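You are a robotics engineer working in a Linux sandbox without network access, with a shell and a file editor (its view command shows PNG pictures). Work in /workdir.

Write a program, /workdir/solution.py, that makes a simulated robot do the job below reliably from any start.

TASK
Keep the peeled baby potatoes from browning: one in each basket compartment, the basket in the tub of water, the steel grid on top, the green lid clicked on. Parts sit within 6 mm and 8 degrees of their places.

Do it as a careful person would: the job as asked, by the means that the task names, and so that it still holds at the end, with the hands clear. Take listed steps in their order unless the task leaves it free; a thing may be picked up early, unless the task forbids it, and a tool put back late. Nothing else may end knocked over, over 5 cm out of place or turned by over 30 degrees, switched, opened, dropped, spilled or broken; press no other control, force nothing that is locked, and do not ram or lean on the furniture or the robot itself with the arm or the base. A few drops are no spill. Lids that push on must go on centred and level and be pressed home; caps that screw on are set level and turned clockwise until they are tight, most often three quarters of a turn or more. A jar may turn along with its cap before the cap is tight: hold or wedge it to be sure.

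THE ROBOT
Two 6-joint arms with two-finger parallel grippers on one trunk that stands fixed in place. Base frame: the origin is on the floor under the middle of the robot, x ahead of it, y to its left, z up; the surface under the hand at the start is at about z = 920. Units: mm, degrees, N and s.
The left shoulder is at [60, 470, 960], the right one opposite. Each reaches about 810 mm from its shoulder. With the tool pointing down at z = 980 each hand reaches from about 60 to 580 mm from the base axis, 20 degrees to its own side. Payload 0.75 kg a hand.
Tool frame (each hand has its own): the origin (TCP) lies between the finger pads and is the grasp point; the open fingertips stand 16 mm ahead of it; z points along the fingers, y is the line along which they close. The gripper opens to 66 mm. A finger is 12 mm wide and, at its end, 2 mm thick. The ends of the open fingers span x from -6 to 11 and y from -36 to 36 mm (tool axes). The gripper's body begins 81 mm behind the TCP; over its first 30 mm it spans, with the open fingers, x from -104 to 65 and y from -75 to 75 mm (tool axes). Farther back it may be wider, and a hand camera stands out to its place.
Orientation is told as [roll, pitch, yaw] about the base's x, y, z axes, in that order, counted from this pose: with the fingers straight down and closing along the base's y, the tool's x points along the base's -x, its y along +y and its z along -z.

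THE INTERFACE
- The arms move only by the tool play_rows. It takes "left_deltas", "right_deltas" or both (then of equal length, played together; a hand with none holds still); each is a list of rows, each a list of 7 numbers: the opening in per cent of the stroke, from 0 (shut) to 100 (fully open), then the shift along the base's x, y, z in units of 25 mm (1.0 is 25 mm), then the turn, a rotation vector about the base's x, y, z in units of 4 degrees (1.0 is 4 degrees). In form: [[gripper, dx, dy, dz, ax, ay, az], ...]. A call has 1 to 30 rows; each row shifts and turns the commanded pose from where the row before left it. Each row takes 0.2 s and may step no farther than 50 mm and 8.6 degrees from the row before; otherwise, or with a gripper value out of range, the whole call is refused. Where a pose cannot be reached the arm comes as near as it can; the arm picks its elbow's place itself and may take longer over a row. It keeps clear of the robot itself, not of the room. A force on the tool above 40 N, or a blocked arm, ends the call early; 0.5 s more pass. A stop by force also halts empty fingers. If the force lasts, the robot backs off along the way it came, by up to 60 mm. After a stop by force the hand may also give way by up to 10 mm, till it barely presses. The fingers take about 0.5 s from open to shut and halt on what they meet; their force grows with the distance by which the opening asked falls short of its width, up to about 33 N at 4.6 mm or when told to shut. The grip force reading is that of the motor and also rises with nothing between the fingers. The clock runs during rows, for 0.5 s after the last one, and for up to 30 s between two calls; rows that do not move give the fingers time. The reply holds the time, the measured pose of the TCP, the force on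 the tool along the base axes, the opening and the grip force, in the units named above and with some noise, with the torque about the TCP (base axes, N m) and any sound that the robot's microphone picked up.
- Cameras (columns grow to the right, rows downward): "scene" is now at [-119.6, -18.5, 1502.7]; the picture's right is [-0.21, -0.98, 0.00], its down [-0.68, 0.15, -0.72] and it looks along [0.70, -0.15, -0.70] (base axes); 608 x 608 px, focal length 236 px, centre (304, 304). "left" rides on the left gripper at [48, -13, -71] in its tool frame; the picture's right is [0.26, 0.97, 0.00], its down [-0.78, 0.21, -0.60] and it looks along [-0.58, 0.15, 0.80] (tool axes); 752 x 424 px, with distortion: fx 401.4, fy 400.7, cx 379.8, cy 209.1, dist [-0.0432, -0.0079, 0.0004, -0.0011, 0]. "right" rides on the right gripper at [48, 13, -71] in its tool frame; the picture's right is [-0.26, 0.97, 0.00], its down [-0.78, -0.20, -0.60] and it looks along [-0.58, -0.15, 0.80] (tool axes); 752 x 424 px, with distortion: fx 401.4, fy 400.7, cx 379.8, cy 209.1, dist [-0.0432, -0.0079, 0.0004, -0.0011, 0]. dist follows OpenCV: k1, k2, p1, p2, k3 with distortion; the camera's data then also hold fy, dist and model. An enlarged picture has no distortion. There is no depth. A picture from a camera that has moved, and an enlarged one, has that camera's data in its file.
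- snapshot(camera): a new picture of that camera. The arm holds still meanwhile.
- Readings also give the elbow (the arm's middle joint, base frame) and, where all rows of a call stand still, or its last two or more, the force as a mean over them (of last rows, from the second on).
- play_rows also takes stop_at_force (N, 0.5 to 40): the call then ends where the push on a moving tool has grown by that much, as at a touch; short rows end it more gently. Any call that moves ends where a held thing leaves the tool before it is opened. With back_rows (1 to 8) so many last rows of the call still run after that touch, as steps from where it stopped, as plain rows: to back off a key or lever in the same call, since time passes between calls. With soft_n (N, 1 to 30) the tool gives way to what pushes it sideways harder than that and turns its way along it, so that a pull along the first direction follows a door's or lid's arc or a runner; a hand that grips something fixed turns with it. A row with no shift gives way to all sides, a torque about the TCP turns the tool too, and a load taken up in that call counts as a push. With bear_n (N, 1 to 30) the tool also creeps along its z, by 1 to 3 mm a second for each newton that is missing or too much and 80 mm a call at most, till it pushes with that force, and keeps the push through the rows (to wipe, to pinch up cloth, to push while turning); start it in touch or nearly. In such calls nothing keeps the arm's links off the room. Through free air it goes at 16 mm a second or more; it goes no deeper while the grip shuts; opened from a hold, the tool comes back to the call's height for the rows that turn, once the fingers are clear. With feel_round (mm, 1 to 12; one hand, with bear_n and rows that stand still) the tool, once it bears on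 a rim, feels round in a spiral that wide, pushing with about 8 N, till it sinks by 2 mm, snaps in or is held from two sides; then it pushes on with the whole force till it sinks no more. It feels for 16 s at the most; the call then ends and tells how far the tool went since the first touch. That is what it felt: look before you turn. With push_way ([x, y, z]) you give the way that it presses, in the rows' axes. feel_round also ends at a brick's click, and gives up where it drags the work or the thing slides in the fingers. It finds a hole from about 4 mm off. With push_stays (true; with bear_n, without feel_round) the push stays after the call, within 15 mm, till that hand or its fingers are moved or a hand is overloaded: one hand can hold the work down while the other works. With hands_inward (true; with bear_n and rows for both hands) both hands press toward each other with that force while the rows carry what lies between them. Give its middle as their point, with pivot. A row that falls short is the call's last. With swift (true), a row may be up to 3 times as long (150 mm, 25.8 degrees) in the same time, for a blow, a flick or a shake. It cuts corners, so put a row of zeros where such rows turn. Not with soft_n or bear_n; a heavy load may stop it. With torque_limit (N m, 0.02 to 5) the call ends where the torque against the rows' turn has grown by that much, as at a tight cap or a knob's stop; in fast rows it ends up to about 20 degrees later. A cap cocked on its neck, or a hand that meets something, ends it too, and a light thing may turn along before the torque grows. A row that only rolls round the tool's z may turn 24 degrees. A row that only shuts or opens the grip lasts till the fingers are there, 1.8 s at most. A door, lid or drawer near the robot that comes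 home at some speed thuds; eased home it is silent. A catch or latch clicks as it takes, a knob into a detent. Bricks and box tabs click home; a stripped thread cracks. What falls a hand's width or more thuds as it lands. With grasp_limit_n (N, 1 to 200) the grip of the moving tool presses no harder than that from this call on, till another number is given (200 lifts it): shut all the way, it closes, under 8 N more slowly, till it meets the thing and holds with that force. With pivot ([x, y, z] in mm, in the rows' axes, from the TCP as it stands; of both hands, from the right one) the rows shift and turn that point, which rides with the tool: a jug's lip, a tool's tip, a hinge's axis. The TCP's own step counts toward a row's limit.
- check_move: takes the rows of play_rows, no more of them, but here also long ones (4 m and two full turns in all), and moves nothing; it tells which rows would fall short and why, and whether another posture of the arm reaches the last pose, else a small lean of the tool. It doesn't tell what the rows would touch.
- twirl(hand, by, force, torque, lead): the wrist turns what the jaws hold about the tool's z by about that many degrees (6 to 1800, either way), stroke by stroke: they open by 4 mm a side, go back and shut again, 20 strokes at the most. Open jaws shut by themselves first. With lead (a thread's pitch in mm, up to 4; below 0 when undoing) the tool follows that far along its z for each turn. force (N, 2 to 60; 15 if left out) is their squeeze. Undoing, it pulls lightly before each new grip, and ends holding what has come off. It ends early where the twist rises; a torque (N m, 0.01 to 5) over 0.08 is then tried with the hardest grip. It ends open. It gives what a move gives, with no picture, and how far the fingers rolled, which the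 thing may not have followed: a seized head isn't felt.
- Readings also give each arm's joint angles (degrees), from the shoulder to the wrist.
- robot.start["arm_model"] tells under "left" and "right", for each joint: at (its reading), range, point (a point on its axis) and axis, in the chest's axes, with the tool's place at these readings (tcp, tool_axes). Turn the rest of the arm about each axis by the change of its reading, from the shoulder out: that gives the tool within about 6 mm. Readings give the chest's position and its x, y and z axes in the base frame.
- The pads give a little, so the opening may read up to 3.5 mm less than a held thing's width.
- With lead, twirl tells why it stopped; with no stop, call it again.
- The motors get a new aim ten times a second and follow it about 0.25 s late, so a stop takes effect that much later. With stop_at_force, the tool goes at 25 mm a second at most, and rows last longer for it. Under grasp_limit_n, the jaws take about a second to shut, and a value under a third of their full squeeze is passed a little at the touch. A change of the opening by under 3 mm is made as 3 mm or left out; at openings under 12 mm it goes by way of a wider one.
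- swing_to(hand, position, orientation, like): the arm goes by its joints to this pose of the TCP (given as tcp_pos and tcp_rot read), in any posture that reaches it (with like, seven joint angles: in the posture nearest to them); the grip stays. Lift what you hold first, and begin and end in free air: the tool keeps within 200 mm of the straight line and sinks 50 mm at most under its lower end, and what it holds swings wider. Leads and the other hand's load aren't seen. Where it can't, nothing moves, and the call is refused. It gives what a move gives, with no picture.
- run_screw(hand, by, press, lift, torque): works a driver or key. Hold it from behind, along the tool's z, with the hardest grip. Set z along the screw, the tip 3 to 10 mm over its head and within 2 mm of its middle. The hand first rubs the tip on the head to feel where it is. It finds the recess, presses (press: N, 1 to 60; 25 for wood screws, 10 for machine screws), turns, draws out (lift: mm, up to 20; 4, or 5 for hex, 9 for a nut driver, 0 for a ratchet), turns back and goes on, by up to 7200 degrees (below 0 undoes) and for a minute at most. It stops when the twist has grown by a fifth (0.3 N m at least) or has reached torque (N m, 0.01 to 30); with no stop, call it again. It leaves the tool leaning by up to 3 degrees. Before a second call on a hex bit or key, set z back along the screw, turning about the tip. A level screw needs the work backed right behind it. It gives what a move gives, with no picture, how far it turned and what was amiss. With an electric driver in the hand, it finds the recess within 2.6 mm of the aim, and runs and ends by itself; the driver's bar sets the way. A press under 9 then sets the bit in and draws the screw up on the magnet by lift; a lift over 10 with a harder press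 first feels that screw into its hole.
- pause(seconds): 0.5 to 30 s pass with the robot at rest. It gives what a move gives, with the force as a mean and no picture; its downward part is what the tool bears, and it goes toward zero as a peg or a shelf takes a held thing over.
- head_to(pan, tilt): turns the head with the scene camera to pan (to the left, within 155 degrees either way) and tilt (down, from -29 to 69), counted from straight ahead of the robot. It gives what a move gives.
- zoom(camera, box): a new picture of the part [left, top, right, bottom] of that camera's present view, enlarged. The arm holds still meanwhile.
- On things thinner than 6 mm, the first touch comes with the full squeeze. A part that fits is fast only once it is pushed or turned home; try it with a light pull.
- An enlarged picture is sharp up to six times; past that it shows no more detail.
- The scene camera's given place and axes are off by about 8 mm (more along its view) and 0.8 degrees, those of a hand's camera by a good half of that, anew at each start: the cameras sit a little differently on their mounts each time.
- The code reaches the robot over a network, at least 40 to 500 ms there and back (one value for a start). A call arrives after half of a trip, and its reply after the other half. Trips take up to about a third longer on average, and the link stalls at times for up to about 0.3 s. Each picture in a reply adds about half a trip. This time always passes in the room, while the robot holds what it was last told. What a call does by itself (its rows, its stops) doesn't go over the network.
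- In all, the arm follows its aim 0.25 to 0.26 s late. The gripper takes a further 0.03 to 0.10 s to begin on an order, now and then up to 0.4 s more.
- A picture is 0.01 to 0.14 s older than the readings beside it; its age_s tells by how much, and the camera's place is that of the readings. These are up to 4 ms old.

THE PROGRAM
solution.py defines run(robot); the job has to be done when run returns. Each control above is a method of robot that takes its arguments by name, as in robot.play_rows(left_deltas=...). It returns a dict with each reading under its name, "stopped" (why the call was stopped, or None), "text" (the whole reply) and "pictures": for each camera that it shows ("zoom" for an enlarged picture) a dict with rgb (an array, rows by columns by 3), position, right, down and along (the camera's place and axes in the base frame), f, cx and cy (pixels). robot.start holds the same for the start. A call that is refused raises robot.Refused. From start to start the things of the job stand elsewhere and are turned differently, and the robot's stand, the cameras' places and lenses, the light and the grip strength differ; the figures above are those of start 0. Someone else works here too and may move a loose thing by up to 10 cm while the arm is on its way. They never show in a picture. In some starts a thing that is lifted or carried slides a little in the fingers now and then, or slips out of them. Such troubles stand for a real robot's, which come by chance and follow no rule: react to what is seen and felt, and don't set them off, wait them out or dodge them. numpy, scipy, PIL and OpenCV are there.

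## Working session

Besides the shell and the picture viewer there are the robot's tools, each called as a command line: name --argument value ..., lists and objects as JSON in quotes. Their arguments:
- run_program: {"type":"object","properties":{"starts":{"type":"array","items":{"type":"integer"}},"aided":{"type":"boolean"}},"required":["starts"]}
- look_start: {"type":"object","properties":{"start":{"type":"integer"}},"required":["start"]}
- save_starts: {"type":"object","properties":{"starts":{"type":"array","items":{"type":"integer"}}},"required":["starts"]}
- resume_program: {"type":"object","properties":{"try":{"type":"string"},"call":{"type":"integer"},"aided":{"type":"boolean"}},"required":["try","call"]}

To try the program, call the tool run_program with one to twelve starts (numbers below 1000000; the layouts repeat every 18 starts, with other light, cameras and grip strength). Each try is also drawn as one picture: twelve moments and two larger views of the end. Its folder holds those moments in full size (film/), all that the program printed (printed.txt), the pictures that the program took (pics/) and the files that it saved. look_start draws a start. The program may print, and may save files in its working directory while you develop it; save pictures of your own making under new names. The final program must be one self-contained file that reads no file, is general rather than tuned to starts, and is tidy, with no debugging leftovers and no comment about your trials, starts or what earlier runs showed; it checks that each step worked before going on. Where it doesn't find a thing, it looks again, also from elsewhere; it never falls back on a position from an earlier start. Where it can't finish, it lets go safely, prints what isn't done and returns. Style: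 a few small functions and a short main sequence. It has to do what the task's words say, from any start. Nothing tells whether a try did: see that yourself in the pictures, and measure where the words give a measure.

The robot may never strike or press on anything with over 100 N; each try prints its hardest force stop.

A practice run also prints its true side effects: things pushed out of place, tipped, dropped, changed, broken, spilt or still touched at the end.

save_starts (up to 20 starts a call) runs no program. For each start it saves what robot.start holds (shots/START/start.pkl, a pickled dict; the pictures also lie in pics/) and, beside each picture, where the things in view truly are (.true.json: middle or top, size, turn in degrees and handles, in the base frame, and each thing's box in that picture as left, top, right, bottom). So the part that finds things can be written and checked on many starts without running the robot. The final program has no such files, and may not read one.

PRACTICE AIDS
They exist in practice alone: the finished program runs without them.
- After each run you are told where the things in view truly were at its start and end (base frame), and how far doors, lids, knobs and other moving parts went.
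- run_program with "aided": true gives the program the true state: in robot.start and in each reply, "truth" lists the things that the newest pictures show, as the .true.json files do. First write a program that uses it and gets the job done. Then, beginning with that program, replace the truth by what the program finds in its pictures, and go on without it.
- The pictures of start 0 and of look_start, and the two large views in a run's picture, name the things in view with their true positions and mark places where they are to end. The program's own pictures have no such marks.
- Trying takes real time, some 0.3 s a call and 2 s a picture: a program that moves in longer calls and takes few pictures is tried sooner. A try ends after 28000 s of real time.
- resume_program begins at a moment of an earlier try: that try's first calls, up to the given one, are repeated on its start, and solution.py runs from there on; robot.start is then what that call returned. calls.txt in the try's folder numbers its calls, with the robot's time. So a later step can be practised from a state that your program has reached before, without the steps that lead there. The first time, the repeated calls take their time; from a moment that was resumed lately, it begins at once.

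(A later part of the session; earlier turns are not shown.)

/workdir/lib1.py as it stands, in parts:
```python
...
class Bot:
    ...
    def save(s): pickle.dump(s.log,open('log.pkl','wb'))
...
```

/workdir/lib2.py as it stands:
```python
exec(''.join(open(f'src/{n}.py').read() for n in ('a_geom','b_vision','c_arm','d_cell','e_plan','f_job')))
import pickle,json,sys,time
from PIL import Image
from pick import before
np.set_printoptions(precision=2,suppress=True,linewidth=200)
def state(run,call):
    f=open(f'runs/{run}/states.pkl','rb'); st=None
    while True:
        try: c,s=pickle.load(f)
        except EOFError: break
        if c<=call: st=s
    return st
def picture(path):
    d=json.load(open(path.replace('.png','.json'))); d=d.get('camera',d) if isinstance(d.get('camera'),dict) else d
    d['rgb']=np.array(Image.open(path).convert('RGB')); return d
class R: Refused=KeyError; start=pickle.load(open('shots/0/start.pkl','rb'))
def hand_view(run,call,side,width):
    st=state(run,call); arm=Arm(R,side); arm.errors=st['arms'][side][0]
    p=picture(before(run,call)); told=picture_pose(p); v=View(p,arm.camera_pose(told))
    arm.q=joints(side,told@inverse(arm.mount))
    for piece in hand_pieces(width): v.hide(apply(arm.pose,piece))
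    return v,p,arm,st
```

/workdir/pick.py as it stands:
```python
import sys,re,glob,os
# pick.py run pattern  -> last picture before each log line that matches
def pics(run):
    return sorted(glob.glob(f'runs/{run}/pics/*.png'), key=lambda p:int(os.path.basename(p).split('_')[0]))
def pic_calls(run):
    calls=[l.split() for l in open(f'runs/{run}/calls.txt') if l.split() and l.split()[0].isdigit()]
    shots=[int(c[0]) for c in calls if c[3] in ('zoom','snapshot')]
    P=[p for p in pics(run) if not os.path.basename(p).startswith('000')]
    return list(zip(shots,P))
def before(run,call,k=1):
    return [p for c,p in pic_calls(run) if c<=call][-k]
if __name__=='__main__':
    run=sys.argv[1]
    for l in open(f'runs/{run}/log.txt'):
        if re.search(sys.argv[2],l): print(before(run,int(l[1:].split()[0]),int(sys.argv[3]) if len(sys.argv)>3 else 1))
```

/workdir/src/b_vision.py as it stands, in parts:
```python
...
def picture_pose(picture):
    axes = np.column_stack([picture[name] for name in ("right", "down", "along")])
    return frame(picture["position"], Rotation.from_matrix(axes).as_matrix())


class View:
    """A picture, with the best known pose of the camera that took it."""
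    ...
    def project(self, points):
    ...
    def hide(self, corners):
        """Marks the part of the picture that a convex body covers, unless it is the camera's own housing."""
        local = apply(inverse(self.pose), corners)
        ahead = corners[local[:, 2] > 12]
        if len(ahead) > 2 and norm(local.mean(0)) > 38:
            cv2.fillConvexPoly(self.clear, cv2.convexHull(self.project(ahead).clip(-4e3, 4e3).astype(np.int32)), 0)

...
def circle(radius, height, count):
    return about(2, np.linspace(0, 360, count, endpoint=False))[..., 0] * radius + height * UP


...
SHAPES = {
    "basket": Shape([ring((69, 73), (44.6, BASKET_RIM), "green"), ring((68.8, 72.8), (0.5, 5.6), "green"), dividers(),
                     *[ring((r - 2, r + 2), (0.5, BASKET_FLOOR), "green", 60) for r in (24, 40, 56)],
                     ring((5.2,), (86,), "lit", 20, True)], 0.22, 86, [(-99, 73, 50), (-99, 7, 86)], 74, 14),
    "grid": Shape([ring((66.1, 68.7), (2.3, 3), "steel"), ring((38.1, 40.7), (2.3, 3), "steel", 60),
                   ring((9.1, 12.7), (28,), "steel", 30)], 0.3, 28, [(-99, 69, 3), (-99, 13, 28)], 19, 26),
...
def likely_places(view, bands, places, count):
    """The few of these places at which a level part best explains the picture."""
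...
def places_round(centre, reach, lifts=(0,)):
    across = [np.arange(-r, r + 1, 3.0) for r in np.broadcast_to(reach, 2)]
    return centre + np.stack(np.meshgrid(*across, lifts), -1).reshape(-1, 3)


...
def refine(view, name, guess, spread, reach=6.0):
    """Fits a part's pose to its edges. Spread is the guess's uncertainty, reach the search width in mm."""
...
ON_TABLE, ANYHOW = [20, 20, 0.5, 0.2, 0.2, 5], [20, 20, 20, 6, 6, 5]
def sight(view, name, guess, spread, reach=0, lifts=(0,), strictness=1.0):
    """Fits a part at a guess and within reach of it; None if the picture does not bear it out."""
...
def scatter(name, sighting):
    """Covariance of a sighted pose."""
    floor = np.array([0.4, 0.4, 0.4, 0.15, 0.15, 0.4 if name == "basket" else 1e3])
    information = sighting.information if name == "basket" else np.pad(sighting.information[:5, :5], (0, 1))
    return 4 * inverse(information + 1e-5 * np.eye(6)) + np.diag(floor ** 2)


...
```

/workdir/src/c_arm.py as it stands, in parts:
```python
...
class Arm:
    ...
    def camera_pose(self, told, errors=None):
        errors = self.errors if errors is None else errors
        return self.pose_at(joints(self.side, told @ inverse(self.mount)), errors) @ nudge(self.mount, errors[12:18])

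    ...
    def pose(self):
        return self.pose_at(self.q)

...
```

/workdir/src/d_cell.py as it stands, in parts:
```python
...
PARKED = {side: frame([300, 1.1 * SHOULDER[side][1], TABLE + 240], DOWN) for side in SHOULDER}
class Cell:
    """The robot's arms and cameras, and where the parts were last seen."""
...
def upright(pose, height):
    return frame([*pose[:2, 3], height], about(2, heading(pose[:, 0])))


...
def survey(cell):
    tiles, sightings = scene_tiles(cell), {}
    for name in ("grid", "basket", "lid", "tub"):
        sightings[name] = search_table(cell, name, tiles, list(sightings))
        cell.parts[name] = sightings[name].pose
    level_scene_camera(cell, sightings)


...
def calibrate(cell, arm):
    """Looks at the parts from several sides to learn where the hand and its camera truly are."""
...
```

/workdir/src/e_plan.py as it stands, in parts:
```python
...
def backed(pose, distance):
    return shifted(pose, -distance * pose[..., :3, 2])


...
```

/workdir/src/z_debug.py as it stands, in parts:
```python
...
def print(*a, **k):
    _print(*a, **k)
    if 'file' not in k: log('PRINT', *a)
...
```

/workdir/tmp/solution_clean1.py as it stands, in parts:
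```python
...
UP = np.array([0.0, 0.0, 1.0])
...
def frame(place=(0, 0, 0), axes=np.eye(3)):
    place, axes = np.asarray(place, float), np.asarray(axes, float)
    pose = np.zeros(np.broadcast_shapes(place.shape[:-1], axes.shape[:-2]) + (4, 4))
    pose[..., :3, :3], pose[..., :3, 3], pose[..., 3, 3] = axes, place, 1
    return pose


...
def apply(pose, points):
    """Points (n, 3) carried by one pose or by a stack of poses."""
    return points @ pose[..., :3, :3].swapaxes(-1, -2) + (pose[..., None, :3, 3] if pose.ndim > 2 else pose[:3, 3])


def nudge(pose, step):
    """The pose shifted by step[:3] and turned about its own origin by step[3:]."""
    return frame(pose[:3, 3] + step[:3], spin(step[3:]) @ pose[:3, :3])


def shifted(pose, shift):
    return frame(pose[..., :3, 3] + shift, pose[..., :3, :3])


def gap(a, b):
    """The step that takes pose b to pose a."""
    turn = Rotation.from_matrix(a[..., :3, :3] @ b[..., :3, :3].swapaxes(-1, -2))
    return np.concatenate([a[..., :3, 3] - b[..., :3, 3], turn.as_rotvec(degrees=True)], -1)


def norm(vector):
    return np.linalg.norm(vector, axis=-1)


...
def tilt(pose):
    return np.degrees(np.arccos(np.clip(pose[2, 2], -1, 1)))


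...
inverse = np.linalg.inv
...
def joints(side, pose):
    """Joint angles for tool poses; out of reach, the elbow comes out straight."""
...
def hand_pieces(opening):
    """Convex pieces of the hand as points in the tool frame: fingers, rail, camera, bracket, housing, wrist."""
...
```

run_program --starts '[20012,31001,42012,53016,64019,75021,86026,97032,108001,119012,130027,141035]'

```text
start 20012: the program ran to its end; ended at 586 s after 393 calls; force stops 0; side effects: none; picture: runs/020_start20012/film.png
truly, at the start (base frame, mm): soaking basket middle [567.0, 322.0, 963.0], turned -89.0 degrees; baby potato middle [445.0, 364.0, 945.0], turned 82.0 degrees; baby potato middle [440.0, 249.0, 945.0], turned -176.0 degrees; baby potato middle [422.0, 192.0, 945.0], turned 180.0 degrees; baby potato middle [428.0, 85.0, 945.0], turned -72.0 degrees; steel sinker grid middle [585.0, 154.0, 934.0], turned -91.0 degrees; soaking tub lid middle [461.0, -268.0, 938.0], turned -135.0 degrees
truly, at the end (base frame, mm): steel sinker grid middle [494.0, -39.0, 990.0], turned -73.0 degrees; soaking tub lid middle [495.0, -40.0, 1031.0], turned -133.0 degrees; narrow prep board middle [422.0, 230.0, 924.0], turned -90.0 degrees
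truly, parts that move: cloth drawer slides from 0 (shut) to 350 (open) mm: 0 at the start, 0 to 0 on the way, 0 at the end
Done: the potatoes are under water, under the grid and the lid.

start 31001: the program ran to its end; ended at 655 s after 406 calls; force stops 0; side effects: none; picture: runs/020_start31001/film.png
truly, at the start (base frame, mm): soaking basket middle [507.0, 364.0, 963.0], turned -96.0 degrees; baby potato middle [362.0, 247.0, 945.0], turned 0.0 degrees; baby potato middle [349.0, 353.0, 945.0], turned -29.0 degrees; baby potato middle [332.0, 27.0, 936.0], turned -88.0 degrees; baby potato middle [358.0, 140.0, 945.0], turned -19.0 degrees; steel sinker grid middle [513.0, 181.0, 934.0], turned 91.0 degrees; soaking tub lid middle [431.0, -234.0, 938.0], turned 139.0 degrees; narrow prep board middle [361.0, 268.0, 924.0], turned -91.0 degrees; glass soaking tub middle [445.0, 10.0, 970.0], turned -90.0 degrees; measuring jug middle [680.0, 150.0, 992.0], turned -90.0 degrees
truly, at the end (base frame, mm): steel sinker grid middle [445.0, 9.0, 990.0], turned 92.0 degrees; soaking tub lid middle [445.0, 10.0, 1031.0], turned 136.0 degrees; narrow prep board middle [361.0, 268.0, 924.0], turned -91.0 degrees
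truly, parts that move: cloth drawer slides from 0 (shut) to 350 (open) mm: 0 at the start, 0 to 0 on the way, 0 at the end
Done: the potatoes are under water, under the grid and the lid.

start 42012: the program ran to its end; ended at 620 s after 434 calls; force stops 0; side effects: none; picture: runs/020_start42012/film.png
truly, at the start (base frame, mm): soaking basket middle [471.0, 162.0, 963.0], turned -87.0 degrees; baby potato middle [316.0, 170.0, 945.0], turned -4.0 degrees; baby potato middle [337.0, 79.0, 945.0], turned -173.0 degrees; baby potato middle [321.0, 20.0, 945.0], turned -178.0 degrees; baby potato middle [277.0, -45.0, 940.0], turned -156.0 degrees; steel sinker grid middle [464.0, -13.0, 934.0], turned -99.0 degrees; soaking tub lid middle [442.0, -502.0, 938.0], turned 83.0 degrees; glass soaking tub middle [395.0, -190.0, 970.0], turned -90.0 degrees; narrow prep board middle [319.0, 58.0, 924.0], turned -88.0 degrees; measuring jug middle [630.0, -50.0, 992.0], turned -90.0 degrees
truly, at the end (base frame, mm): soaking basket middle [394.0, -191.0, 969.0], turned -87.0 degrees; baby potato middle [358.0, -219.0, 946.0], turned 45.0 degrees; baby potato middle [430.0, -162.0, 946.0], turned -138.0 degrees; baby potato middle [422.0, -226.0, 946.0], turned 124.0 degrees; baby potato middle [367.0, -153.0, 946.0], turned -44.0 degrees; steel sinker grid middle [395.0, -190.0, 990.0], turned -99.0 degrees; soaking tub lid middle [395.0, -190.0, 1031.0], turned 83.0 degrees; glass soaking tub middle [395.0, -190.0, 970.0], turned -90.0 degrees; cloth drawer middle [459.0, -450.0, 781.0], slid to 0.0 (shut 0.0, open 350.0)
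truly, parts that move: cloth drawer slides from 0 (shut) to 350 (open) mm: 0 at the start, 0 to 0 on the way, 0 at the end
Done: the potatoes are under water, under the grid and the lid.

start 53016: the program ran to its end; ended at 588 s after 426 calls; force stops 0; side effects: none; picture: runs/020_start53016/film.png
truly, at the start (base frame, mm): soaking basket middle [454.0, 96.0, 963.0], turned -89.0 degrees; baby potato middle [333.0, 134.0, 945.0], turned 14.0 degrees; baby potato middle [275.0, 61.0, 937.0], turned -109.0 degrees; baby potato middle [322.0, -8.0, 945.0], turned 180.0 degrees; baby potato middle [297.0, -101.0, 945.0], turned -43.0 degrees; steel sinker grid middle [483.0, -71.0, 934.0], turned -89.0 degrees; soaking tub lid middle [384.0, -469.0, 938.0], turned -79.0 degrees; glass soaking tub middle [395.0, -240.0, 970.0], turned -90.0 degrees; narrow prep board middle [322.0, 30.0, 924.0], turned -90.0 degrees; measuring jug middle [630.0, -100.0, 992.0], turned -90.0 degrees
truly, at the end (base frame, mm): soaking basket middle [397.0, -240.0, 969.0], turned -89.0 degrees; baby potato middle [366.0, -221.0, 946.0], turned 158.0 degrees; baby potato middle [435.0, -214.0, 946.0], turned -140.0 degrees; baby potato middle [367.0, -275.0, 947.0], turned -126.0 degrees; baby potato middle [428.0, -269.0, 947.0], turned -31.0 degrees; steel sinker grid middle [398.0, -241.0, 990.0], turned -89.0 degrees; soaking tub lid middle [395.0, -240.0, 1031.0], turned -85.0 degrees; glass soaking tub middle [395.0, -240.0, 970.0], turned -90.0 degrees; cloth drawer middle [459.0, -500.0, 781.0], slid to 0.0 (shut 0.0, open 350.0)
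truly, parts that move: cloth drawer slides from 0 (shut) to 350 (open) mm: 0 at the start, 0 to 0 on the way, 0 at the end
Done: the potatoes are under water, under the grid and the lid.

start 64019: the program ran to its end; ended at 690 s after 408 calls; force stops 0; side effects: none; picture: runs/020_start64019/film.png
truly, at the start (base frame, mm): soaking basket middle [520.0, 127.0, 963.0], turned -92.0 degrees; baby potato middle [354.0, 164.0, 945.0], turned -156.0 degrees; baby potato middle [365.0, 77.0, 945.0], turned 42.0 degrees; baby potato middle [382.0, 2.0, 945.0], turned 78.0 degrees; baby potato middle [335.0, -85.0, 945.0], turned -28.0 degrees; steel sinker grid middle [505.0, -58.0, 934.0], turned -90.0 degrees; soaking tub lid middle [421.0, -482.0, 938.0], turned -3.0 degrees; glass soaking tub middle [445.0, -240.0, 970.0], turned -90.0 degrees; narrow prep board middle [358.0, 33.0, 924.0], turned -89.0 degrees
truly, at the end (base frame, mm): soaking basket middle [448.0, -240.0, 969.0], turned -91.0 degrees; baby potato middle [484.0, -214.0, 946.0], turned -161.0 degrees; baby potato middle [421.0, -214.0, 947.0], turned 135.0 degrees; baby potato middle [476.0, -270.0, 947.0], turned 123.0 degrees; baby potato middle [412.0, -266.0, 946.0], turned 64.0 degrees; steel sinker grid middle [448.0, -240.0, 990.0], turned -91.0 degrees; soaking tub lid middle [445.0, -240.0, 1032.0], turned -3.0 degrees; glass soaking tub middle [445.0, -240.0, 970.0], turned -90.0 degrees; cloth drawer middle [509.0, -500.0, 781.0], slid to 0.0 (shut 0.0, open 350.0)
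truly, parts that move: cloth drawer slides from 0 (shut) to 350 (open) mm: 0 at the start, 0 to 0 on the way, 0 at the end
Done: the potatoes are under water, under the grid and the lid.

start 75021: the program ran to its end; ended at 899 s after 563 calls; force stops 0; side effects: none; picture: runs/020_start75021/film.png
truly, at the start (base frame, mm): soaking basket middle [455.0, 215.0, 963.0], turned -90.0 degrees; baby potato middle [343.0, 264.0, 945.0], turned 0.0 degrees; baby potato middle [321.0, 168.0, 945.0], turned 7.0 degrees; baby potato middle [277.0, 82.0, 940.0], turned -138.0 degrees; baby potato middle [345.0, -12.0, 945.0], turned -107.0 degrees; steel sinker grid middle [455.0, 42.0, 934.0], turned -90.0 degrees; soaking tub lid middle [395.0, -396.0, 938.0], turned 92.0 degrees; glass soaking tub middle [395.0, -140.0, 970.0], turned -90.0 degrees; narrow prep board middle [322.0, 130.0, 924.0], turned -90.0 degrees; measuring jug middle [630.0, 0.0, 992.0], turned -90.0 degrees; sponge middle [620.0, 220.0, 936.0]
truly, at the end (base frame, mm): steel sinker grid middle [398.0, -140.0, 990.0], turned -89.0 degrees; soaking tub lid middle [395.0, -140.0, 1032.0], turned 92.0 degrees; cloth drawer middle [459.0, -400.0, 781.0], slid to 0.0 (shut 0.0, open 350.0); narrow prep board middle [322.0, 130.0, 924.0], turned -90.0 degrees; glass soaking tub middle [395.0, -140.0, 970.0], turned -90.0 degrees
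truly, parts that move: cloth drawer slides from 0 (shut) to 350 (open) mm: 0 at the start, 0 to 0 on the way, 0 at the end
Starting the step anew: the lid is not where it was.
Starting the step anew: the lid is not where it was.
Starting the step anew: the lid is not where it was.
Starting the step anew: the lid is not where it was.
Starting the step anew: the lid is not where it was.
Starting the step anew: the lid is not where it was.
Starting the step anew: the lid is not where it was.
Starting the step anew: the lid is not where it was.
Not done: the lid clicked on

start 86026: the program ran to its end; ended at 717 s after 438 calls; force stops 0; side effects: none; picture: runs/020_start86026/film.png
truly, at the start (base frame, mm): soaking basket middle [557.0, 339.0, 963.0], turned -101.0 degrees; baby potato middle [368.0, 330.0, 939.0], turned -90.0 degrees; baby potato middle [413.0, 250.0, 945.0], turned 8.0 degrees; baby potato middle [416.0, 174.0, 945.0], turned -179.0 degrees; baby potato middle [541.0, -183.0, 936.0], turned -39.0 degrees; steel sinker grid middle [563.0, 140.0, 934.0], turned -83.0 degrees; soaking tub lid middle [512.0, -370.0, 938.0], turned 19.0 degrees; narrow prep board middle [414.0, 212.0, 924.0], turned -89.0 degrees; glass soaking tub middle [495.0, -40.0, 970.0], turned -90.0 degrees
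truly, at the end (base frame, mm): steel sinker grid middle [494.0, -41.0, 990.0], turned -98.0 degrees; soaking tub lid middle [495.0, -40.0, 1032.0], turned 19.0 degrees; narrow prep board middle [414.0, 212.0, 924.0], turned -89.0 degrees
truly, parts that move: cloth drawer slides from 0 (shut) to 350 (open) mm: 0 at the start, 0 to 0 on the way, 0 at the end
Done: the potatoes are under water, under the grid and the lid.

start 97032: the program ran to its end; ended at 855 s after 500 calls; force stops 0; side effects: none; picture: runs/020_start97032/film.png
truly, at the start (base frame, mm): soaking basket middle [562.0, 258.0, 963.0], turned -85.0 degrees; baby potato middle [377.0, 270.0, 939.0], turned -54.0 degrees; baby potato middle [369.0, 201.0, 936.0], turned 104.0 degrees; baby potato middle [426.0, 143.0, 945.0], turned 179.0 degrees; baby potato middle [437.0, 43.0, 945.0], turned 91.0 degrees; steel sinker grid middle [550.0, 85.0, 934.0], turned -88.0 degrees; soaking tub lid middle [531.0, -403.0, 938.0], turned -171.0 degrees; narrow prep board middle [426.0, 181.0, 924.0], turned -91.0 degrees; glass soaking tub middle [495.0, -90.0, 970.0], turned -90.0 degrees
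truly, at the end (base frame, mm): steel sinker grid middle [495.0, -89.0, 990.0], turned -89.0 degrees; soaking tub lid middle [495.0, -90.0, 1031.0], turned -171.0 degrees; narrow prep board middle [427.0, 181.0, 924.0], turned -90.0 degrees
truly, parts that move: cloth drawer slides from 0 (shut) to 350 (open) mm: 0 at the start, 0 to 0 on the way, 0 at the end
Done: the potatoes are under water, under the grid and the lid.

start 108001: the program ran to its end; ended at 710 s after 485 calls; force stops 0; side effects: none; picture: runs/020_start108001/film.png
truly, at the start (base frame, mm): soaking basket middle [455.0, 115.0, 963.0], turned -90.0 degrees; baby potato middle [296.0, 148.0, 945.0], turned -96.0 degrees; baby potato middle [278.0, -283.0, 936.0], turned -90.0 degrees; baby potato middle [326.0, -13.0, 945.0], turned -175.0 degrees; steel sinker grid middle [478.0, -50.0, 934.0], turned -95.0 degrees; soaking tub lid middle [407.0, -460.0, 938.0], turned -106.0 degrees; glass soaking tub middle [395.0, -240.0, 970.0], turned -90.0 degrees
truly, at the end (base frame, mm): soaking basket middle [396.0, -240.0, 969.0], turned -90.0 degrees; baby potato middle [364.0, -208.0, 947.0], turned -75.0 degrees; baby potato middle [370.0, -266.0, 946.0], turned -137.0 degrees; baby potato middle [427.0, -271.0, 947.0], turned 119.0 degrees; baby potato middle [433.0, -214.0, 946.0], turned -112.0 degrees; steel sinker grid middle [396.0, -240.0, 990.0], turned -95.0 degrees; soaking tub lid middle [395.0, -240.0, 1031.0], turned -107.0 degrees; glass soaking tub middle [395.0, -240.0, 970.0], turned -90.0 degrees; cloth drawer middle [459.0, -500.0, 781.0], slid to 0.0 (shut 0.0, open 350.0)
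truly, parts that move: cloth drawer slides from 0 (shut) to 350 (open) mm: 0 at the start, 0 to 0 on the way, 0 at the end
Done: the potatoes are under water, under the grid and the lid.

start 119012: the program ran to its end; ended at 672 s after 439 calls; force stops 0; side effects: none; picture: runs/020_start119012/film.png
truly, at the start (base frame, mm): soaking basket middle [567.0, 322.0, 963.0], turned -89.0 degrees; baby potato middle [445.0, 364.0, 945.0], turned 82.0 degrees; baby potato middle [441.0, 249.0, 945.0], turned -176.0 degrees; baby potato middle [422.0, 192.0, 945.0], turned 180.0 degrees; baby potato middle [428.0, 84.0, 945.0], turned -72.0 degrees; steel sinker grid middle [585.0, 154.0, 934.0], turned -91.0 degrees; soaking tub lid middle [461.0, -268.0, 938.0], turned -135.0 degrees; narrow prep board middle [422.0, 230.0, 924.0], turned -90.0 degrees; glass soaking tub middle [495.0, -40.0, 970.0], turned -90.0 degrees
truly, at the end (base frame, mm): steel sinker grid middle [495.0, -39.0, 990.0], turned -103.0 degrees; soaking tub lid middle [495.0, -40.0, 1032.0], turned -137.0 degrees; narrow prep board middle [422.0, 230.0, 924.0], turned -90.0 degrees
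truly, parts that move: cloth drawer slides from 0 (shut) to 350 (open) mm: 0 at the start, 0 to 0 on the way, 0 at the end
Starting the step anew: the left arm stopped: stopped in row 4 (left hand): the held thing left the tool; the commanded pose is now the measured one.
Done: the potatoes are under water, under the grid and the lid.

start 130027: the program ran to its end; ended at 737 s after 448 calls; force stops 0; side effects: none; picture: runs/020_start130027/film.png
truly, at the start (base frame, mm): soaking basket middle [503.0, 267.0, 963.0], turned -92.0 degrees; baby potato middle [357.0, 310.0, 945.0], turned -5.0 degrees; baby potato middle [358.0, 236.0, 945.0], turned 8.0 degrees; baby potato middle [360.0, 160.0, 945.0], turned -179.0 degrees; baby potato middle [360.0, 88.0, 945.0], turned -11.0 degrees; steel sinker grid middle [510.0, 97.0, 934.0], turned -87.0 degrees; soaking tub lid middle [460.0, -424.0, 938.0], turned -41.0 degrees; narrow prep board middle [359.0, 198.0, 924.0], turned -89.0 degrees; glass soaking tub middle [445.0, -90.0, 970.0], turned -90.0 degrees
truly, at the end (base frame, mm): steel sinker grid middle [444.0, -91.0, 990.0], turned -69.0 degrees; soaking tub lid middle [445.0, -90.0, 1031.0], turned -41.0 degrees; narrow prep board middle [359.0, 198.0, 924.0], turned -89.0 degrees
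truly, parts that move: cloth drawer slides from 0 (shut) to 350 (open) mm: 0 at the start, 0 to 0 on the way, 0 at the end
Done: the potatoes are under water, under the grid and the lid.

start 141035: the program ran to its end; ended at 567 s after 400 calls; force stops 0; side effects: none; picture: runs/020_start141035/film.png
truly, at the start (base frame, mm): soaking basket middle [507.0, 364.0, 963.0], turned -96.0 degrees; baby potato middle [362.0, 247.0, 945.0], turned 0.0 degrees; baby potato middle [349.0, 353.0, 945.0], turned -29.0 degrees; baby potato middle [332.0, 27.0, 936.0], turned -88.0 degrees; baby potato middle [358.0, 140.0, 945.0], turned -19.0 degrees; steel sinker grid middle [513.0, 181.0, 934.0], turned 91.0 degrees; soaking tub lid middle [431.0, -234.0, 938.0], turned 139.0 degrees; narrow prep board middle [361.0, 268.0, 924.0], turned -91.0 degrees; glass soaking tub middle [445.0, 10.0, 970.0], turned -90.0 degrees; measuring jug middle [680.0, 150.0, 992.0], turned -90.0 degrees
truly, at the end (base frame, mm): steel sinker grid middle [447.0, 10.0, 990.0], turned 94.0 degrees; soaking tub lid middle [445.0, 10.0, 1031.0], turned 139.0 degrees; narrow prep board middle [361.0, 268.0, 924.0], turned -91.0 degrees; sponge middle [670.0, 370.0, 936.0]
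truly, parts that move: cloth drawer slides from 0 (shut) to 350 (open) mm: 0 at the start, 0 to 0 on the way, 0 at the end
Done: the potatoes are under water, under the grid and the lid.
```

```bash
cd /workdir && python3 - <<'E'
from pick import *
from PIL import Image,ImageDraw
pc=pic_calls('020_start75021'); print([(c,p[-12:]) for c,p in pc if c>385])
sel=[(c,p) for c,p in pc if c>385 and 'zoom' not in p]
sel=[sel[0],sel[1],sel[-2],sel[-1]]
M=Image.new('RGB',(1200,680))
for k,(c,p) in enumerate(sel):
    im=Image.open(p).convert('RGB'); im.thumbnail((600,600)); ImageDraw.Draw(im).text((3,3),str(c),fill='yellow'); M.paste(im,(k%2*600,k//2*340))
M.save('tmp/m.png')
E
```

```text
[(388, '434_zoom.png'), (389, '435_zoom.png'), (393, '439_zoom.png'), (411, '458_zoom.png'), (412, '459_zoom.png'), (413, '460_zoom.png'), (414, '461_zoom.png'), (416, '63_right.png'), (440, '488_zoom.png'), (443, '491_zoom.png'), (452, '501_zoom.png'), (458, '507_zoom.png'), (463, '512_zoom.png'), (472, '521_zoom.png'), (492, '542_zoom.png'), (494, '44_right.png'), (504, '554_zoom.png'), (509, '559_zoom.png'), (526, '577_zoom.png'), (528, '79_right.png'), (530, '581_zoom.png'), (532, '83_right.png'), (534, '585_zoom.png'), (536, '88_right.png'), (538, '590_zoom.png'), (541, '93_right.png'), (543, '595_zoom.png'), (546, '98_right.png'), (548, '600_zoom.png'), (551, '03_right.png'), (554, '607_zoom.png'), (556, '09_right.png'), (558, '611_zoom.png'), (561, '14_right.png')]
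```

View /workdir/tmp/m.png

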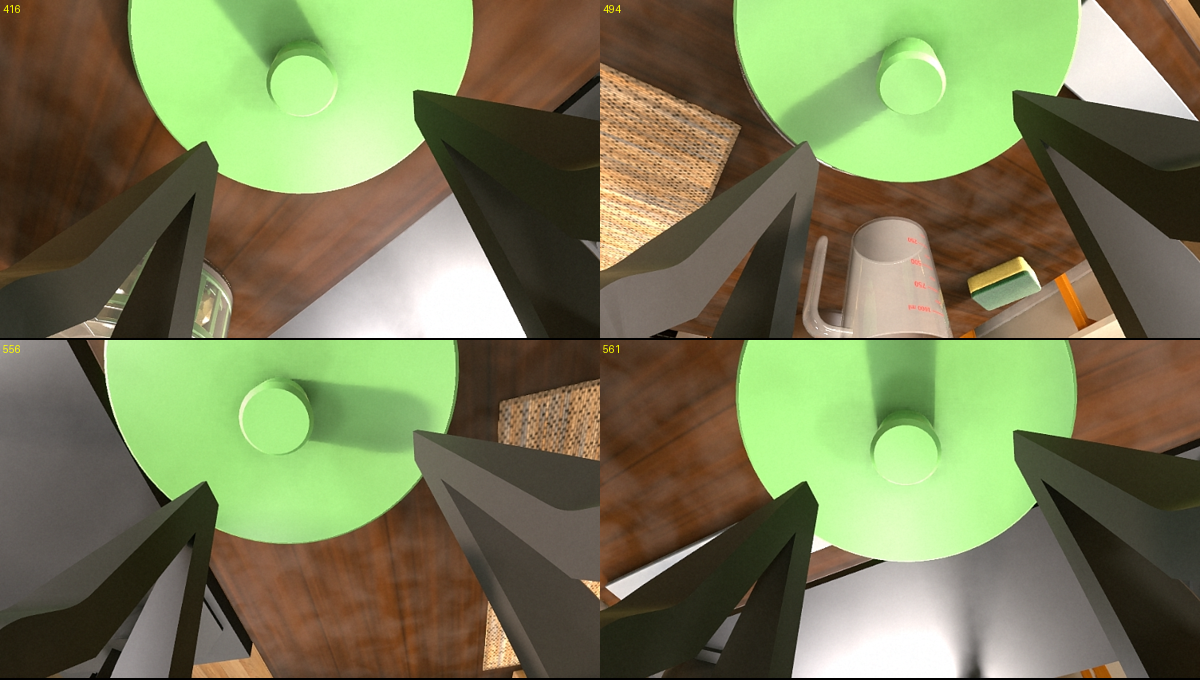

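```bash
cd /workdir && cat > t45.py <<'E'
from lib2 import *
from pick import pic_calls
from PIL import ImageDraw
run='020_start75021'; pc=dict(pic_calls(run))
def V(c):
    p=picture(pc[c]); return View(p,picture_pose(p)),p
v,p=V(414); tub=sight(v,'rim',frame([395,-140,920]),ANYHOW,30,(-15,0,15)); print('tub',tub.pose[:3,3],tilt(tub.pose),tub.match)
v,p=V(413); s=sight(v,'lid',frame([395,-396,920]),ANYHOW,30,(-15,0,15)); print('lid on table',s.pose[:3,3],tilt(s.pose),s.match)
tiles=[]
for c in (413,443,472,492,509,526,558):
    v,p=V(c)
    if c>413:
        g=shifted(tub.pose,(93 if c>480 else 118)*UP); s=sight(v,'lid',g,ANYHOW,30,(0,))
    print(c, s and (s.pose[:3,3]-tub.pose[:3,3],round(tilt(s.pose),1),round(s.match,2),np.sqrt(np.diag(scatter('lid',s)))[:5]))
    im=Image.fromarray(p['rgb']); d=ImageDraw.Draw(im)
    if s:
        for b in SHAPES['lid'].bands:
            for x,y in v.project(apply(s.pose,b.corners.mean(1))): d.ellipse([x-1,y-1,x+1,y+1],fill='red')
    d.text((3,3),str(c),fill='yellow'); tiles.append(im.resize((430,430)))
M=Image.new('RGB',(1290,860))
for k,t in enumerate(tiles[:6]): M.paste(t,(k%3*430,k//3*430))
M.save('tmp/m.png')
E
python3 t45.py
```

```text
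tub [ 387.06 -142.77  919.8 ] 1.1064906632651068 0.5662013430429828
lid on table [ 386.23 -398.9   924.7 ] 0.8777797337376204 0.8280915116206436
413 (array([  -0.83, -256.13,    4.9 ]), np.float64(0.9), np.float64(0.83), array([1.03, 0.84, 1.09, 0.23, 0.23]))
443 None
472 None
492 (array([-7.8 ,  4.42, 98.86]), np.float64(3.8), np.float64(0.66), array([1.21, 0.51, 1.12, 0.26, 0.27]))
509 None
526 (array([-1.58,  1.78, 95.44]), np.float64(1.0), np.float64(0.69), array([1.13, 0.49, 1.03, 0.27, 0.26]))
558 (array([-1.29,  1.76, 95.25]), np.float64(0.9), np.float64(0.68), array([1.13, 0.49, 1.03, 0.26, 0.26]))
```

View /workdir/tmp/m.png

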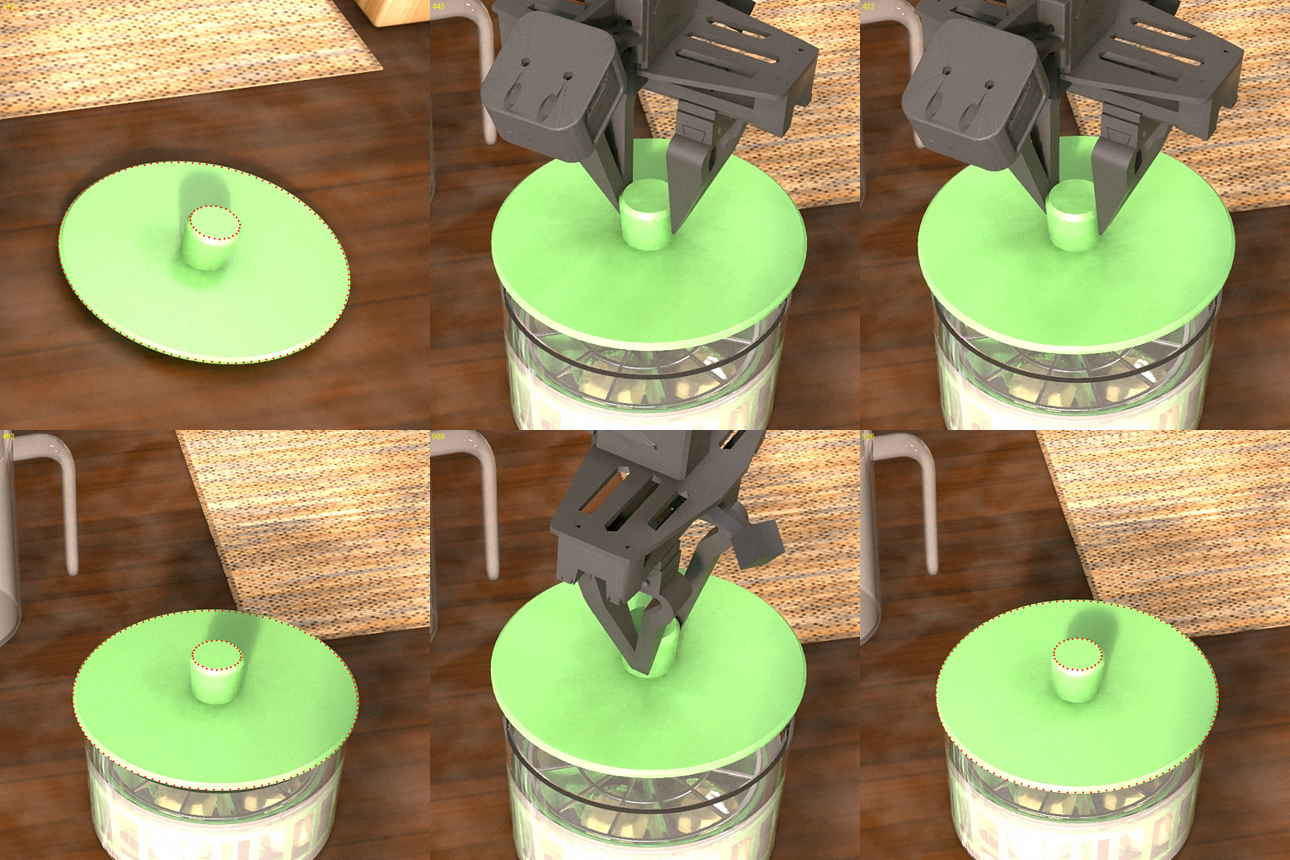

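```bash
cd /workdir && cat > replay.py <<'E'
from lib2 import *
from pick import pic_calls
import glob
def replayed(run):
    """A cell after survey and calibration, from the recorded pictures."""
    pc=pic_calls(run); st=dict(R.start); st['pictures']=dict(st['pictures']); st['pictures']['scene']=picture(f'runs/{run}/pics/000_scene.png')
    class Rob:
        Refused=KeyError; start=st; k=0
        def zoom(s,camera,box):
            p=pc[s.k][1]; s.k+=1; assert 'zoom' in p,p; return {'pictures':{'zoom':picture(p)}}
    cell=Cell(Rob())
    for a in cell.arms.values(): a.q=joints(a.side,PARKED[a.side])
    survey(cell); return cell,dict(pc)
def scene_view(cell,path):
    p=picture(path); return View(p,cell.scene_error@picture_pose(p))
E
cat > t46.py <<'E'
from replay import *
cell,pc=replayed('020_start75021')
print({n:p[:3,3] for n,p in cell.parts.items()}); print(gap(cell.scene_error,np.eye(4))[3:])
tub=sight(scene_view(cell,pc[414]),'rim',cell.parts['tub'],ON_TABLE,30,(0,)).pose; print(tub[:3,3],tilt(tub))
seat=upright(tub,1013)
for c in (492,526,530,534,558):
    v=scene_view(cell,pc[c]); out=[]
    for d in ([0,0,0],[-3,2,3],[2,0,-2]):
        s=sight(v,'lid',shifted(seat,d),ANYHOW,30,np.arange(0,-97,-8)); out.append(f"{gap(s.pose,seat)[:5]} tilt {tilt(s.pose):.2f} m {s.match:.2f}")
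    print(c,*out,sep='\n   ')
arm=cell.arms['right']
for c in (416,494,528,532,536,541,546,551,556,561):
    p=picture(pc[c]); told=picture_pose(p); v=View(p,arm.camera_pose(told)); arm.q=joints('right',told@inverse(arm.mount))
    for piece in hand_pieces(66): v.hide(apply(arm.pose,piece))
    g=seat if c>416 else cell.parts['lid']
    s=sight(v,'lid',g,ANYHOW,30,(-15,0,15),strictness=0.1); print(c,s and (gap(s.pose,g)[:5],round(s.match,2)))
E
python3 t46.py
```

```text
{'grid': array([445.74,  48.55, 920.26]), 'basket': array([445.47, 221.78, 919.85]), 'lid': array([ 388.12, -390.3 ,  919.74]), 'tub': array([ 386.56, -133.7 ,  920.12])}
[ 0.85 -0.2   0.  ]
[ 386.9  -133.77  919.97] 0.16046623297560836
492
   [-6.    2.39  4.31  1.27  3.61] tilt 3.82 m 0.67
   [-6.    2.39  4.3   1.28  3.6 ] tilt 3.82 m 0.67
   [-5.98  2.38  4.28  1.27  3.6 ] tilt 3.82 m 0.66
526
   [ 0.27 -0.2   0.85 -0.09 -0.07] tilt 0.11 m 0.70
   [ 0.25 -0.2   0.86 -0.09 -0.07] tilt 0.11 m 0.70
   [ 0.28 -0.2   0.84 -0.09 -0.07] tilt 0.11 m 0.69
530
   [ 0.54 -0.24  0.65 -0.08 -0.1 ] tilt 0.13 m 0.71
   [ 0.52 -0.23  0.67 -0.09 -0.1 ] tilt 0.13 m 0.71
   [ 0.56 -0.24  0.63 -0.09 -0.11] tilt 0.14 m 0.71
534
   [ 0.07 -0.24  0.95 -0.07 -0.06] tilt 0.09 m 0.69
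   [ 0.08 -0.24  0.94 -0.07 -0.06] tilt 0.09 m 0.70
   [ 0.09 -0.24  0.94 -0.07 -0.06] tilt 0.09 m 0.69
558
   [ 0.56 -0.22  0.66 -0.07 -0.09] tilt 0.11 m 0.68
   [ 0.51 -0.21  0.7  -0.07 -0.08] tilt 0.11 m 0.68
   [ 0.56 -0.22  0.65 -0.08 -0.09] tilt 0.11 m 0.68
416 (array([ 5.71, -7.5 , -0.05, -1.58, -2.28]), np.float64(0.78))
494 (array([8.7 , 2.02, 5.05, 0.28, 1.21]), np.float64(0.66))
528 (array([14.47, -0.77,  1.17, -1.11, -2.61]), np.float64(0.7))
532 (array([17.08, -3.66,  2.42, -1.21, -1.84]), np.float64(0.81))
536 (array([12.48, -0.2 ,  0.64, -0.84, -2.87]), np.float64(0.7))
541 (array([16.27, -2.52,  2.1 , -1.25, -2.2 ]), np.float64(0.79))
546 (array([ 10.45, -11.13,  -0.01,  -0.55,  -1.61]), np.float64(0.72))
551 (array([ 6.99, -6.87,  1.11,  0.14, -2.27]), np.float64(0.74))
556 (array([ 12.43, -11.19,  -0.43,  -0.6 ,  -1.65]), np.float64(0.7))
561 (array([ 6.62, -4.92,  1.06,  0.08, -2.43]), np.float64(0.76))
```

```bash
cd /workdir && cat >> replay.py <<'E'
def calibrated(run):
    import lib2
    cell,pc=replayed(run); rob=cell.robot; L=list(pc.items())
    def snapshot(camera):
        p=L[rob.k][1]; rob.k+=1; assert camera in p,p; p=picture(p); a=cell.arms[camera]; a.q=joints(camera,picture_pose(p)@inverse(a.mount)); return {'pictures':{camera:p}}
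    rob.snapshot=snapshot
    def park(cell,but=None):
        for a in cell.arms.values(): a.q=joints(a.side,PARKED[a.side])
    lib2.swing=lambda *a:None; lib2.park=park
    for a in cell.arms.values():
        a.mount=inverse(frame(axes=np.eye(3)))@a.mount; calibrate(cell,a); print(a.side,a.errors,L[rob.k-1][0])
    return cell,pc
E
cat > t47.py <<'E'
from replay import *
cell,pc=calibrated('020_start75021')
tub=sight(scene_view(cell,pc[414]),'rim',cell.parts['tub'],ON_TABLE,30,(0,)).pose
seat=upright(tub,1013); arm=cell.arms['right']
for c in (416,494,528,532,536,541,546,551,556,561):
    p=picture(pc[c]); told=picture_pose(p); v=View(p,arm.camera_pose(told)); arm.q=joints('right',told@inverse(arm.mount))
    for piece in hand_pieces(66): v.hide(apply(arm.pose,piece))
    g=seat if c>416 else cell.parts['lid']
    s=sight(v,'lid',g,ANYHOW,30,(-15,0,15),strictness=0.1); print(c,s and (gap(s.pose,g)[:5],round(s.match,2)),'aimed at',backed(arm.pose,-71)[:3,3]-g[:3,3]-25*UP, arm.q.round())
for c in (440,504):
    v=scene_view(cell,pc[c]); v.hide(apply(shifted(seat,25*UP),np.r_[circle(85,0,24),circle(85,11,24)]))
    s=sight(v,'rim',tub,ON_TABLE,30,(0,)); print(c,s and (gap(s.pose,tub),s.match))
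E
python3 t47.py
```

```text
left [ 0.18  0.11  0.42 -0.63  1.32 -2.46  0.   -0.02 -0.18 -0.24 -0.16 -0.21  4.31 -0.76 -1.46  0.15 -0.54 -0.09 -4.71  7.6 ] 26
right [-0.6   0.4  -0.22  2.2   0.92  0.95  0.   -0.01  0.05 -0.29  0.01  0.1   6.32 -3.3  -3.25 -0.69 -0.08  0.08 -3.78  4.14] 47
416 (array([ 1.23,  0.41,  1.12, -0.23, -0.05]), np.float64(0.78)) aimed at [-1.1  -2.08  0.43] [  13.   -3.  102.   -2.   80. -128.]
494 (array([-5.46,  1.9 ,  5.14,  1.47,  4.07]), np.float64(0.68)) aimed at [-4.53  0.03  6.62] [ 44.  21.  50.   2. 104.  -6.]
528 (array([ 1.62, -0.98,  1.29,  0.03,  0.27]), np.float64(0.71)) aimed at [13.32 -4.98 -3.61] [ 43.  21.  51.   0. 102. -18.]
532 (array([ 0.11, -0.71,  1.82,  0.16,  0.57]), np.float64(0.79)) aimed at [13.27 -3.29 -3.1 ] [ 46.  22.  50.  -4. 102.  33.]
536 (array([ 1.79, -0.65,  1.4 ,  0.13,  0.16]), np.float64(0.71)) aimed at [12.52 -6.43 -4.54] [ 42.  22.  51.   2. 102. -38.]
541 (array([ 0.58, -1.38,  1.91,  0.09,  0.5 ]), np.float64(0.78)) aimed at [13.04 -3.58 -6.8 ] [ 45.  21.  52.  -3. 101.  13.]
546 (array([ 0.14,  0.7 ,  1.45, -0.09,  0.15]), np.float64(0.7)) aimed at [11.02 -4.28 -4.49] [ 43.  21.  51.   1. 102. 152.]
551 (array([1.44, 1.25, 1.88, 0.12, 0.06]), np.float64(0.72)) aimed at [13.08 -4.97 -4.79] [  45.   22.   50.   -4.  103. -146.]
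556 (array([0.15, 0.44, 1.33, 0.06, 0.08]), np.float64(0.7)) aimed at [13.1  -4.84 -4.99] [ 42.  23.  48.   2. 104. 131.]
561 (array([1.66, 1.05, 1.78, 0.08, 0.13]), np.float64(0.77)) aimed at [12.45 -5.71 -5.69] [  46.   24.   48.   -6.  105. -126.]
440 (array([-0.14, -0.2 ,  0.  , -0.02,  0.02, -0.  ]), np.float64(0.47882426526256805))
504 (array([-0.02,  0.18,  0.03,  0.02,  0.03,  0.  ]), np.float64(0.5358296329527561))
```

```bash
cd /workdir && cat > t48.py <<'E'
from replay import *
from PIL import ImageDraw
cell,pc=replayed('020_start75021')
tub=sight(scene_view(cell,pc[414]),'rim',cell.parts['tub'],ON_TABLE,30,(0,)).pose
seat=upright(tub,1013); v=scene_view(cell,pc[530]); rng=np.random.default_rng(0); sols=[]
for k in range(40):
    g=nudge(seat,rng.normal(size=6)*[7,3,5,2,3,0]); s=refine(v,'lid',g,ANYHOW)
    d=gap(s.pose,seat)
    for o in sols:
        if norm(o[0]-d)<1.5: o[2]+=1; break
    else: sols.append([d,s,1])
for d,s,n in sols: print(d[:5],round(s.match,2),n)
bad=min(sols,key=lambda o:norm(o[0][:3]-[12,-4,-5]))[1]
s=sight(v,'lid',bad.pose,ANYHOW,30,np.arange(0,-97,-8)); print('from bad',gap(s.pose,seat),s.match, [(round(a,1),p-seat[:3,3]) for a,p in likely_places(v,SHAPES['lid'].bands,places_round(bad.pose[:3,3],30,np.arange(0,-97,-8)),2)])
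p=picture(pc[530]); im=Image.fromarray(p['rgb']).resize((1216,1216),Image.BICUBIC); d=ImageDraw.Draw(im)
for pose,col in ((bad.pose,'red'),(seat,'blue')):
    for b in SHAPES['lid'].bands:
        for x,y in 2*v.project(apply(pose,b.corners.mean(1)))+1: d.ellipse([x-1.5,y-1.5,x+1.5,y+1.5],fill=col)
im.crop((150,430,1100,1100)).save('tmp/m.png')
x,y=v.project(apply(seat,np.array([-85,0,9.]))).astype(int); print(p['rgb'][y-16:y+10:2,x].tolist())
x,y=v.project(apply(seat,np.array([-14,0,36.]))).astype(int); print(p['rgb'][y-8:y+14:2,x].tolist())
E
python3 t48.py
```

```text
[10.77 -2.86 -5.73  0.36  0.97] 0.5 16
[12.01 -3.04 -6.8   0.3   0.86] 0.51 2
[-18.39   3.48   7.46  -2.14  -5.92] 0.25 1
[ 0.54 -0.24  0.65 -0.08 -0.1 ] 0.71 16
[-27.59   6.67  16.3   -1.45  -4.8 ] 0.35 5
from bad [12.42 -3.11 -7.14  0.27  0.82 -0.01] 0.5144690533906643 [(np.float64(13.2), array([ 13.77,  -2.86, -13.73])), (np.float64(12.4), array([ 37.77, -11.86, -29.73]))]
[[192, 255, 151], [189, 255, 150], [189, 250, 151], [243, 255, 203], [255, 255, 220], [255, 255, 217], [250, 255, 212], [248, 255, 210], [162, 165, 129], [161, 155, 130], [178, 163, 136], [213, 195, 159], [229, 208, 164]]
[[187, 254, 147], [189, 254, 150], [191, 255, 153], [236, 255, 201], [255, 255, 228], [255, 255, 229], [253, 251, 225], [248, 250, 216], [223, 253, 186], [216, 255, 175], [201, 255, 163]]
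```

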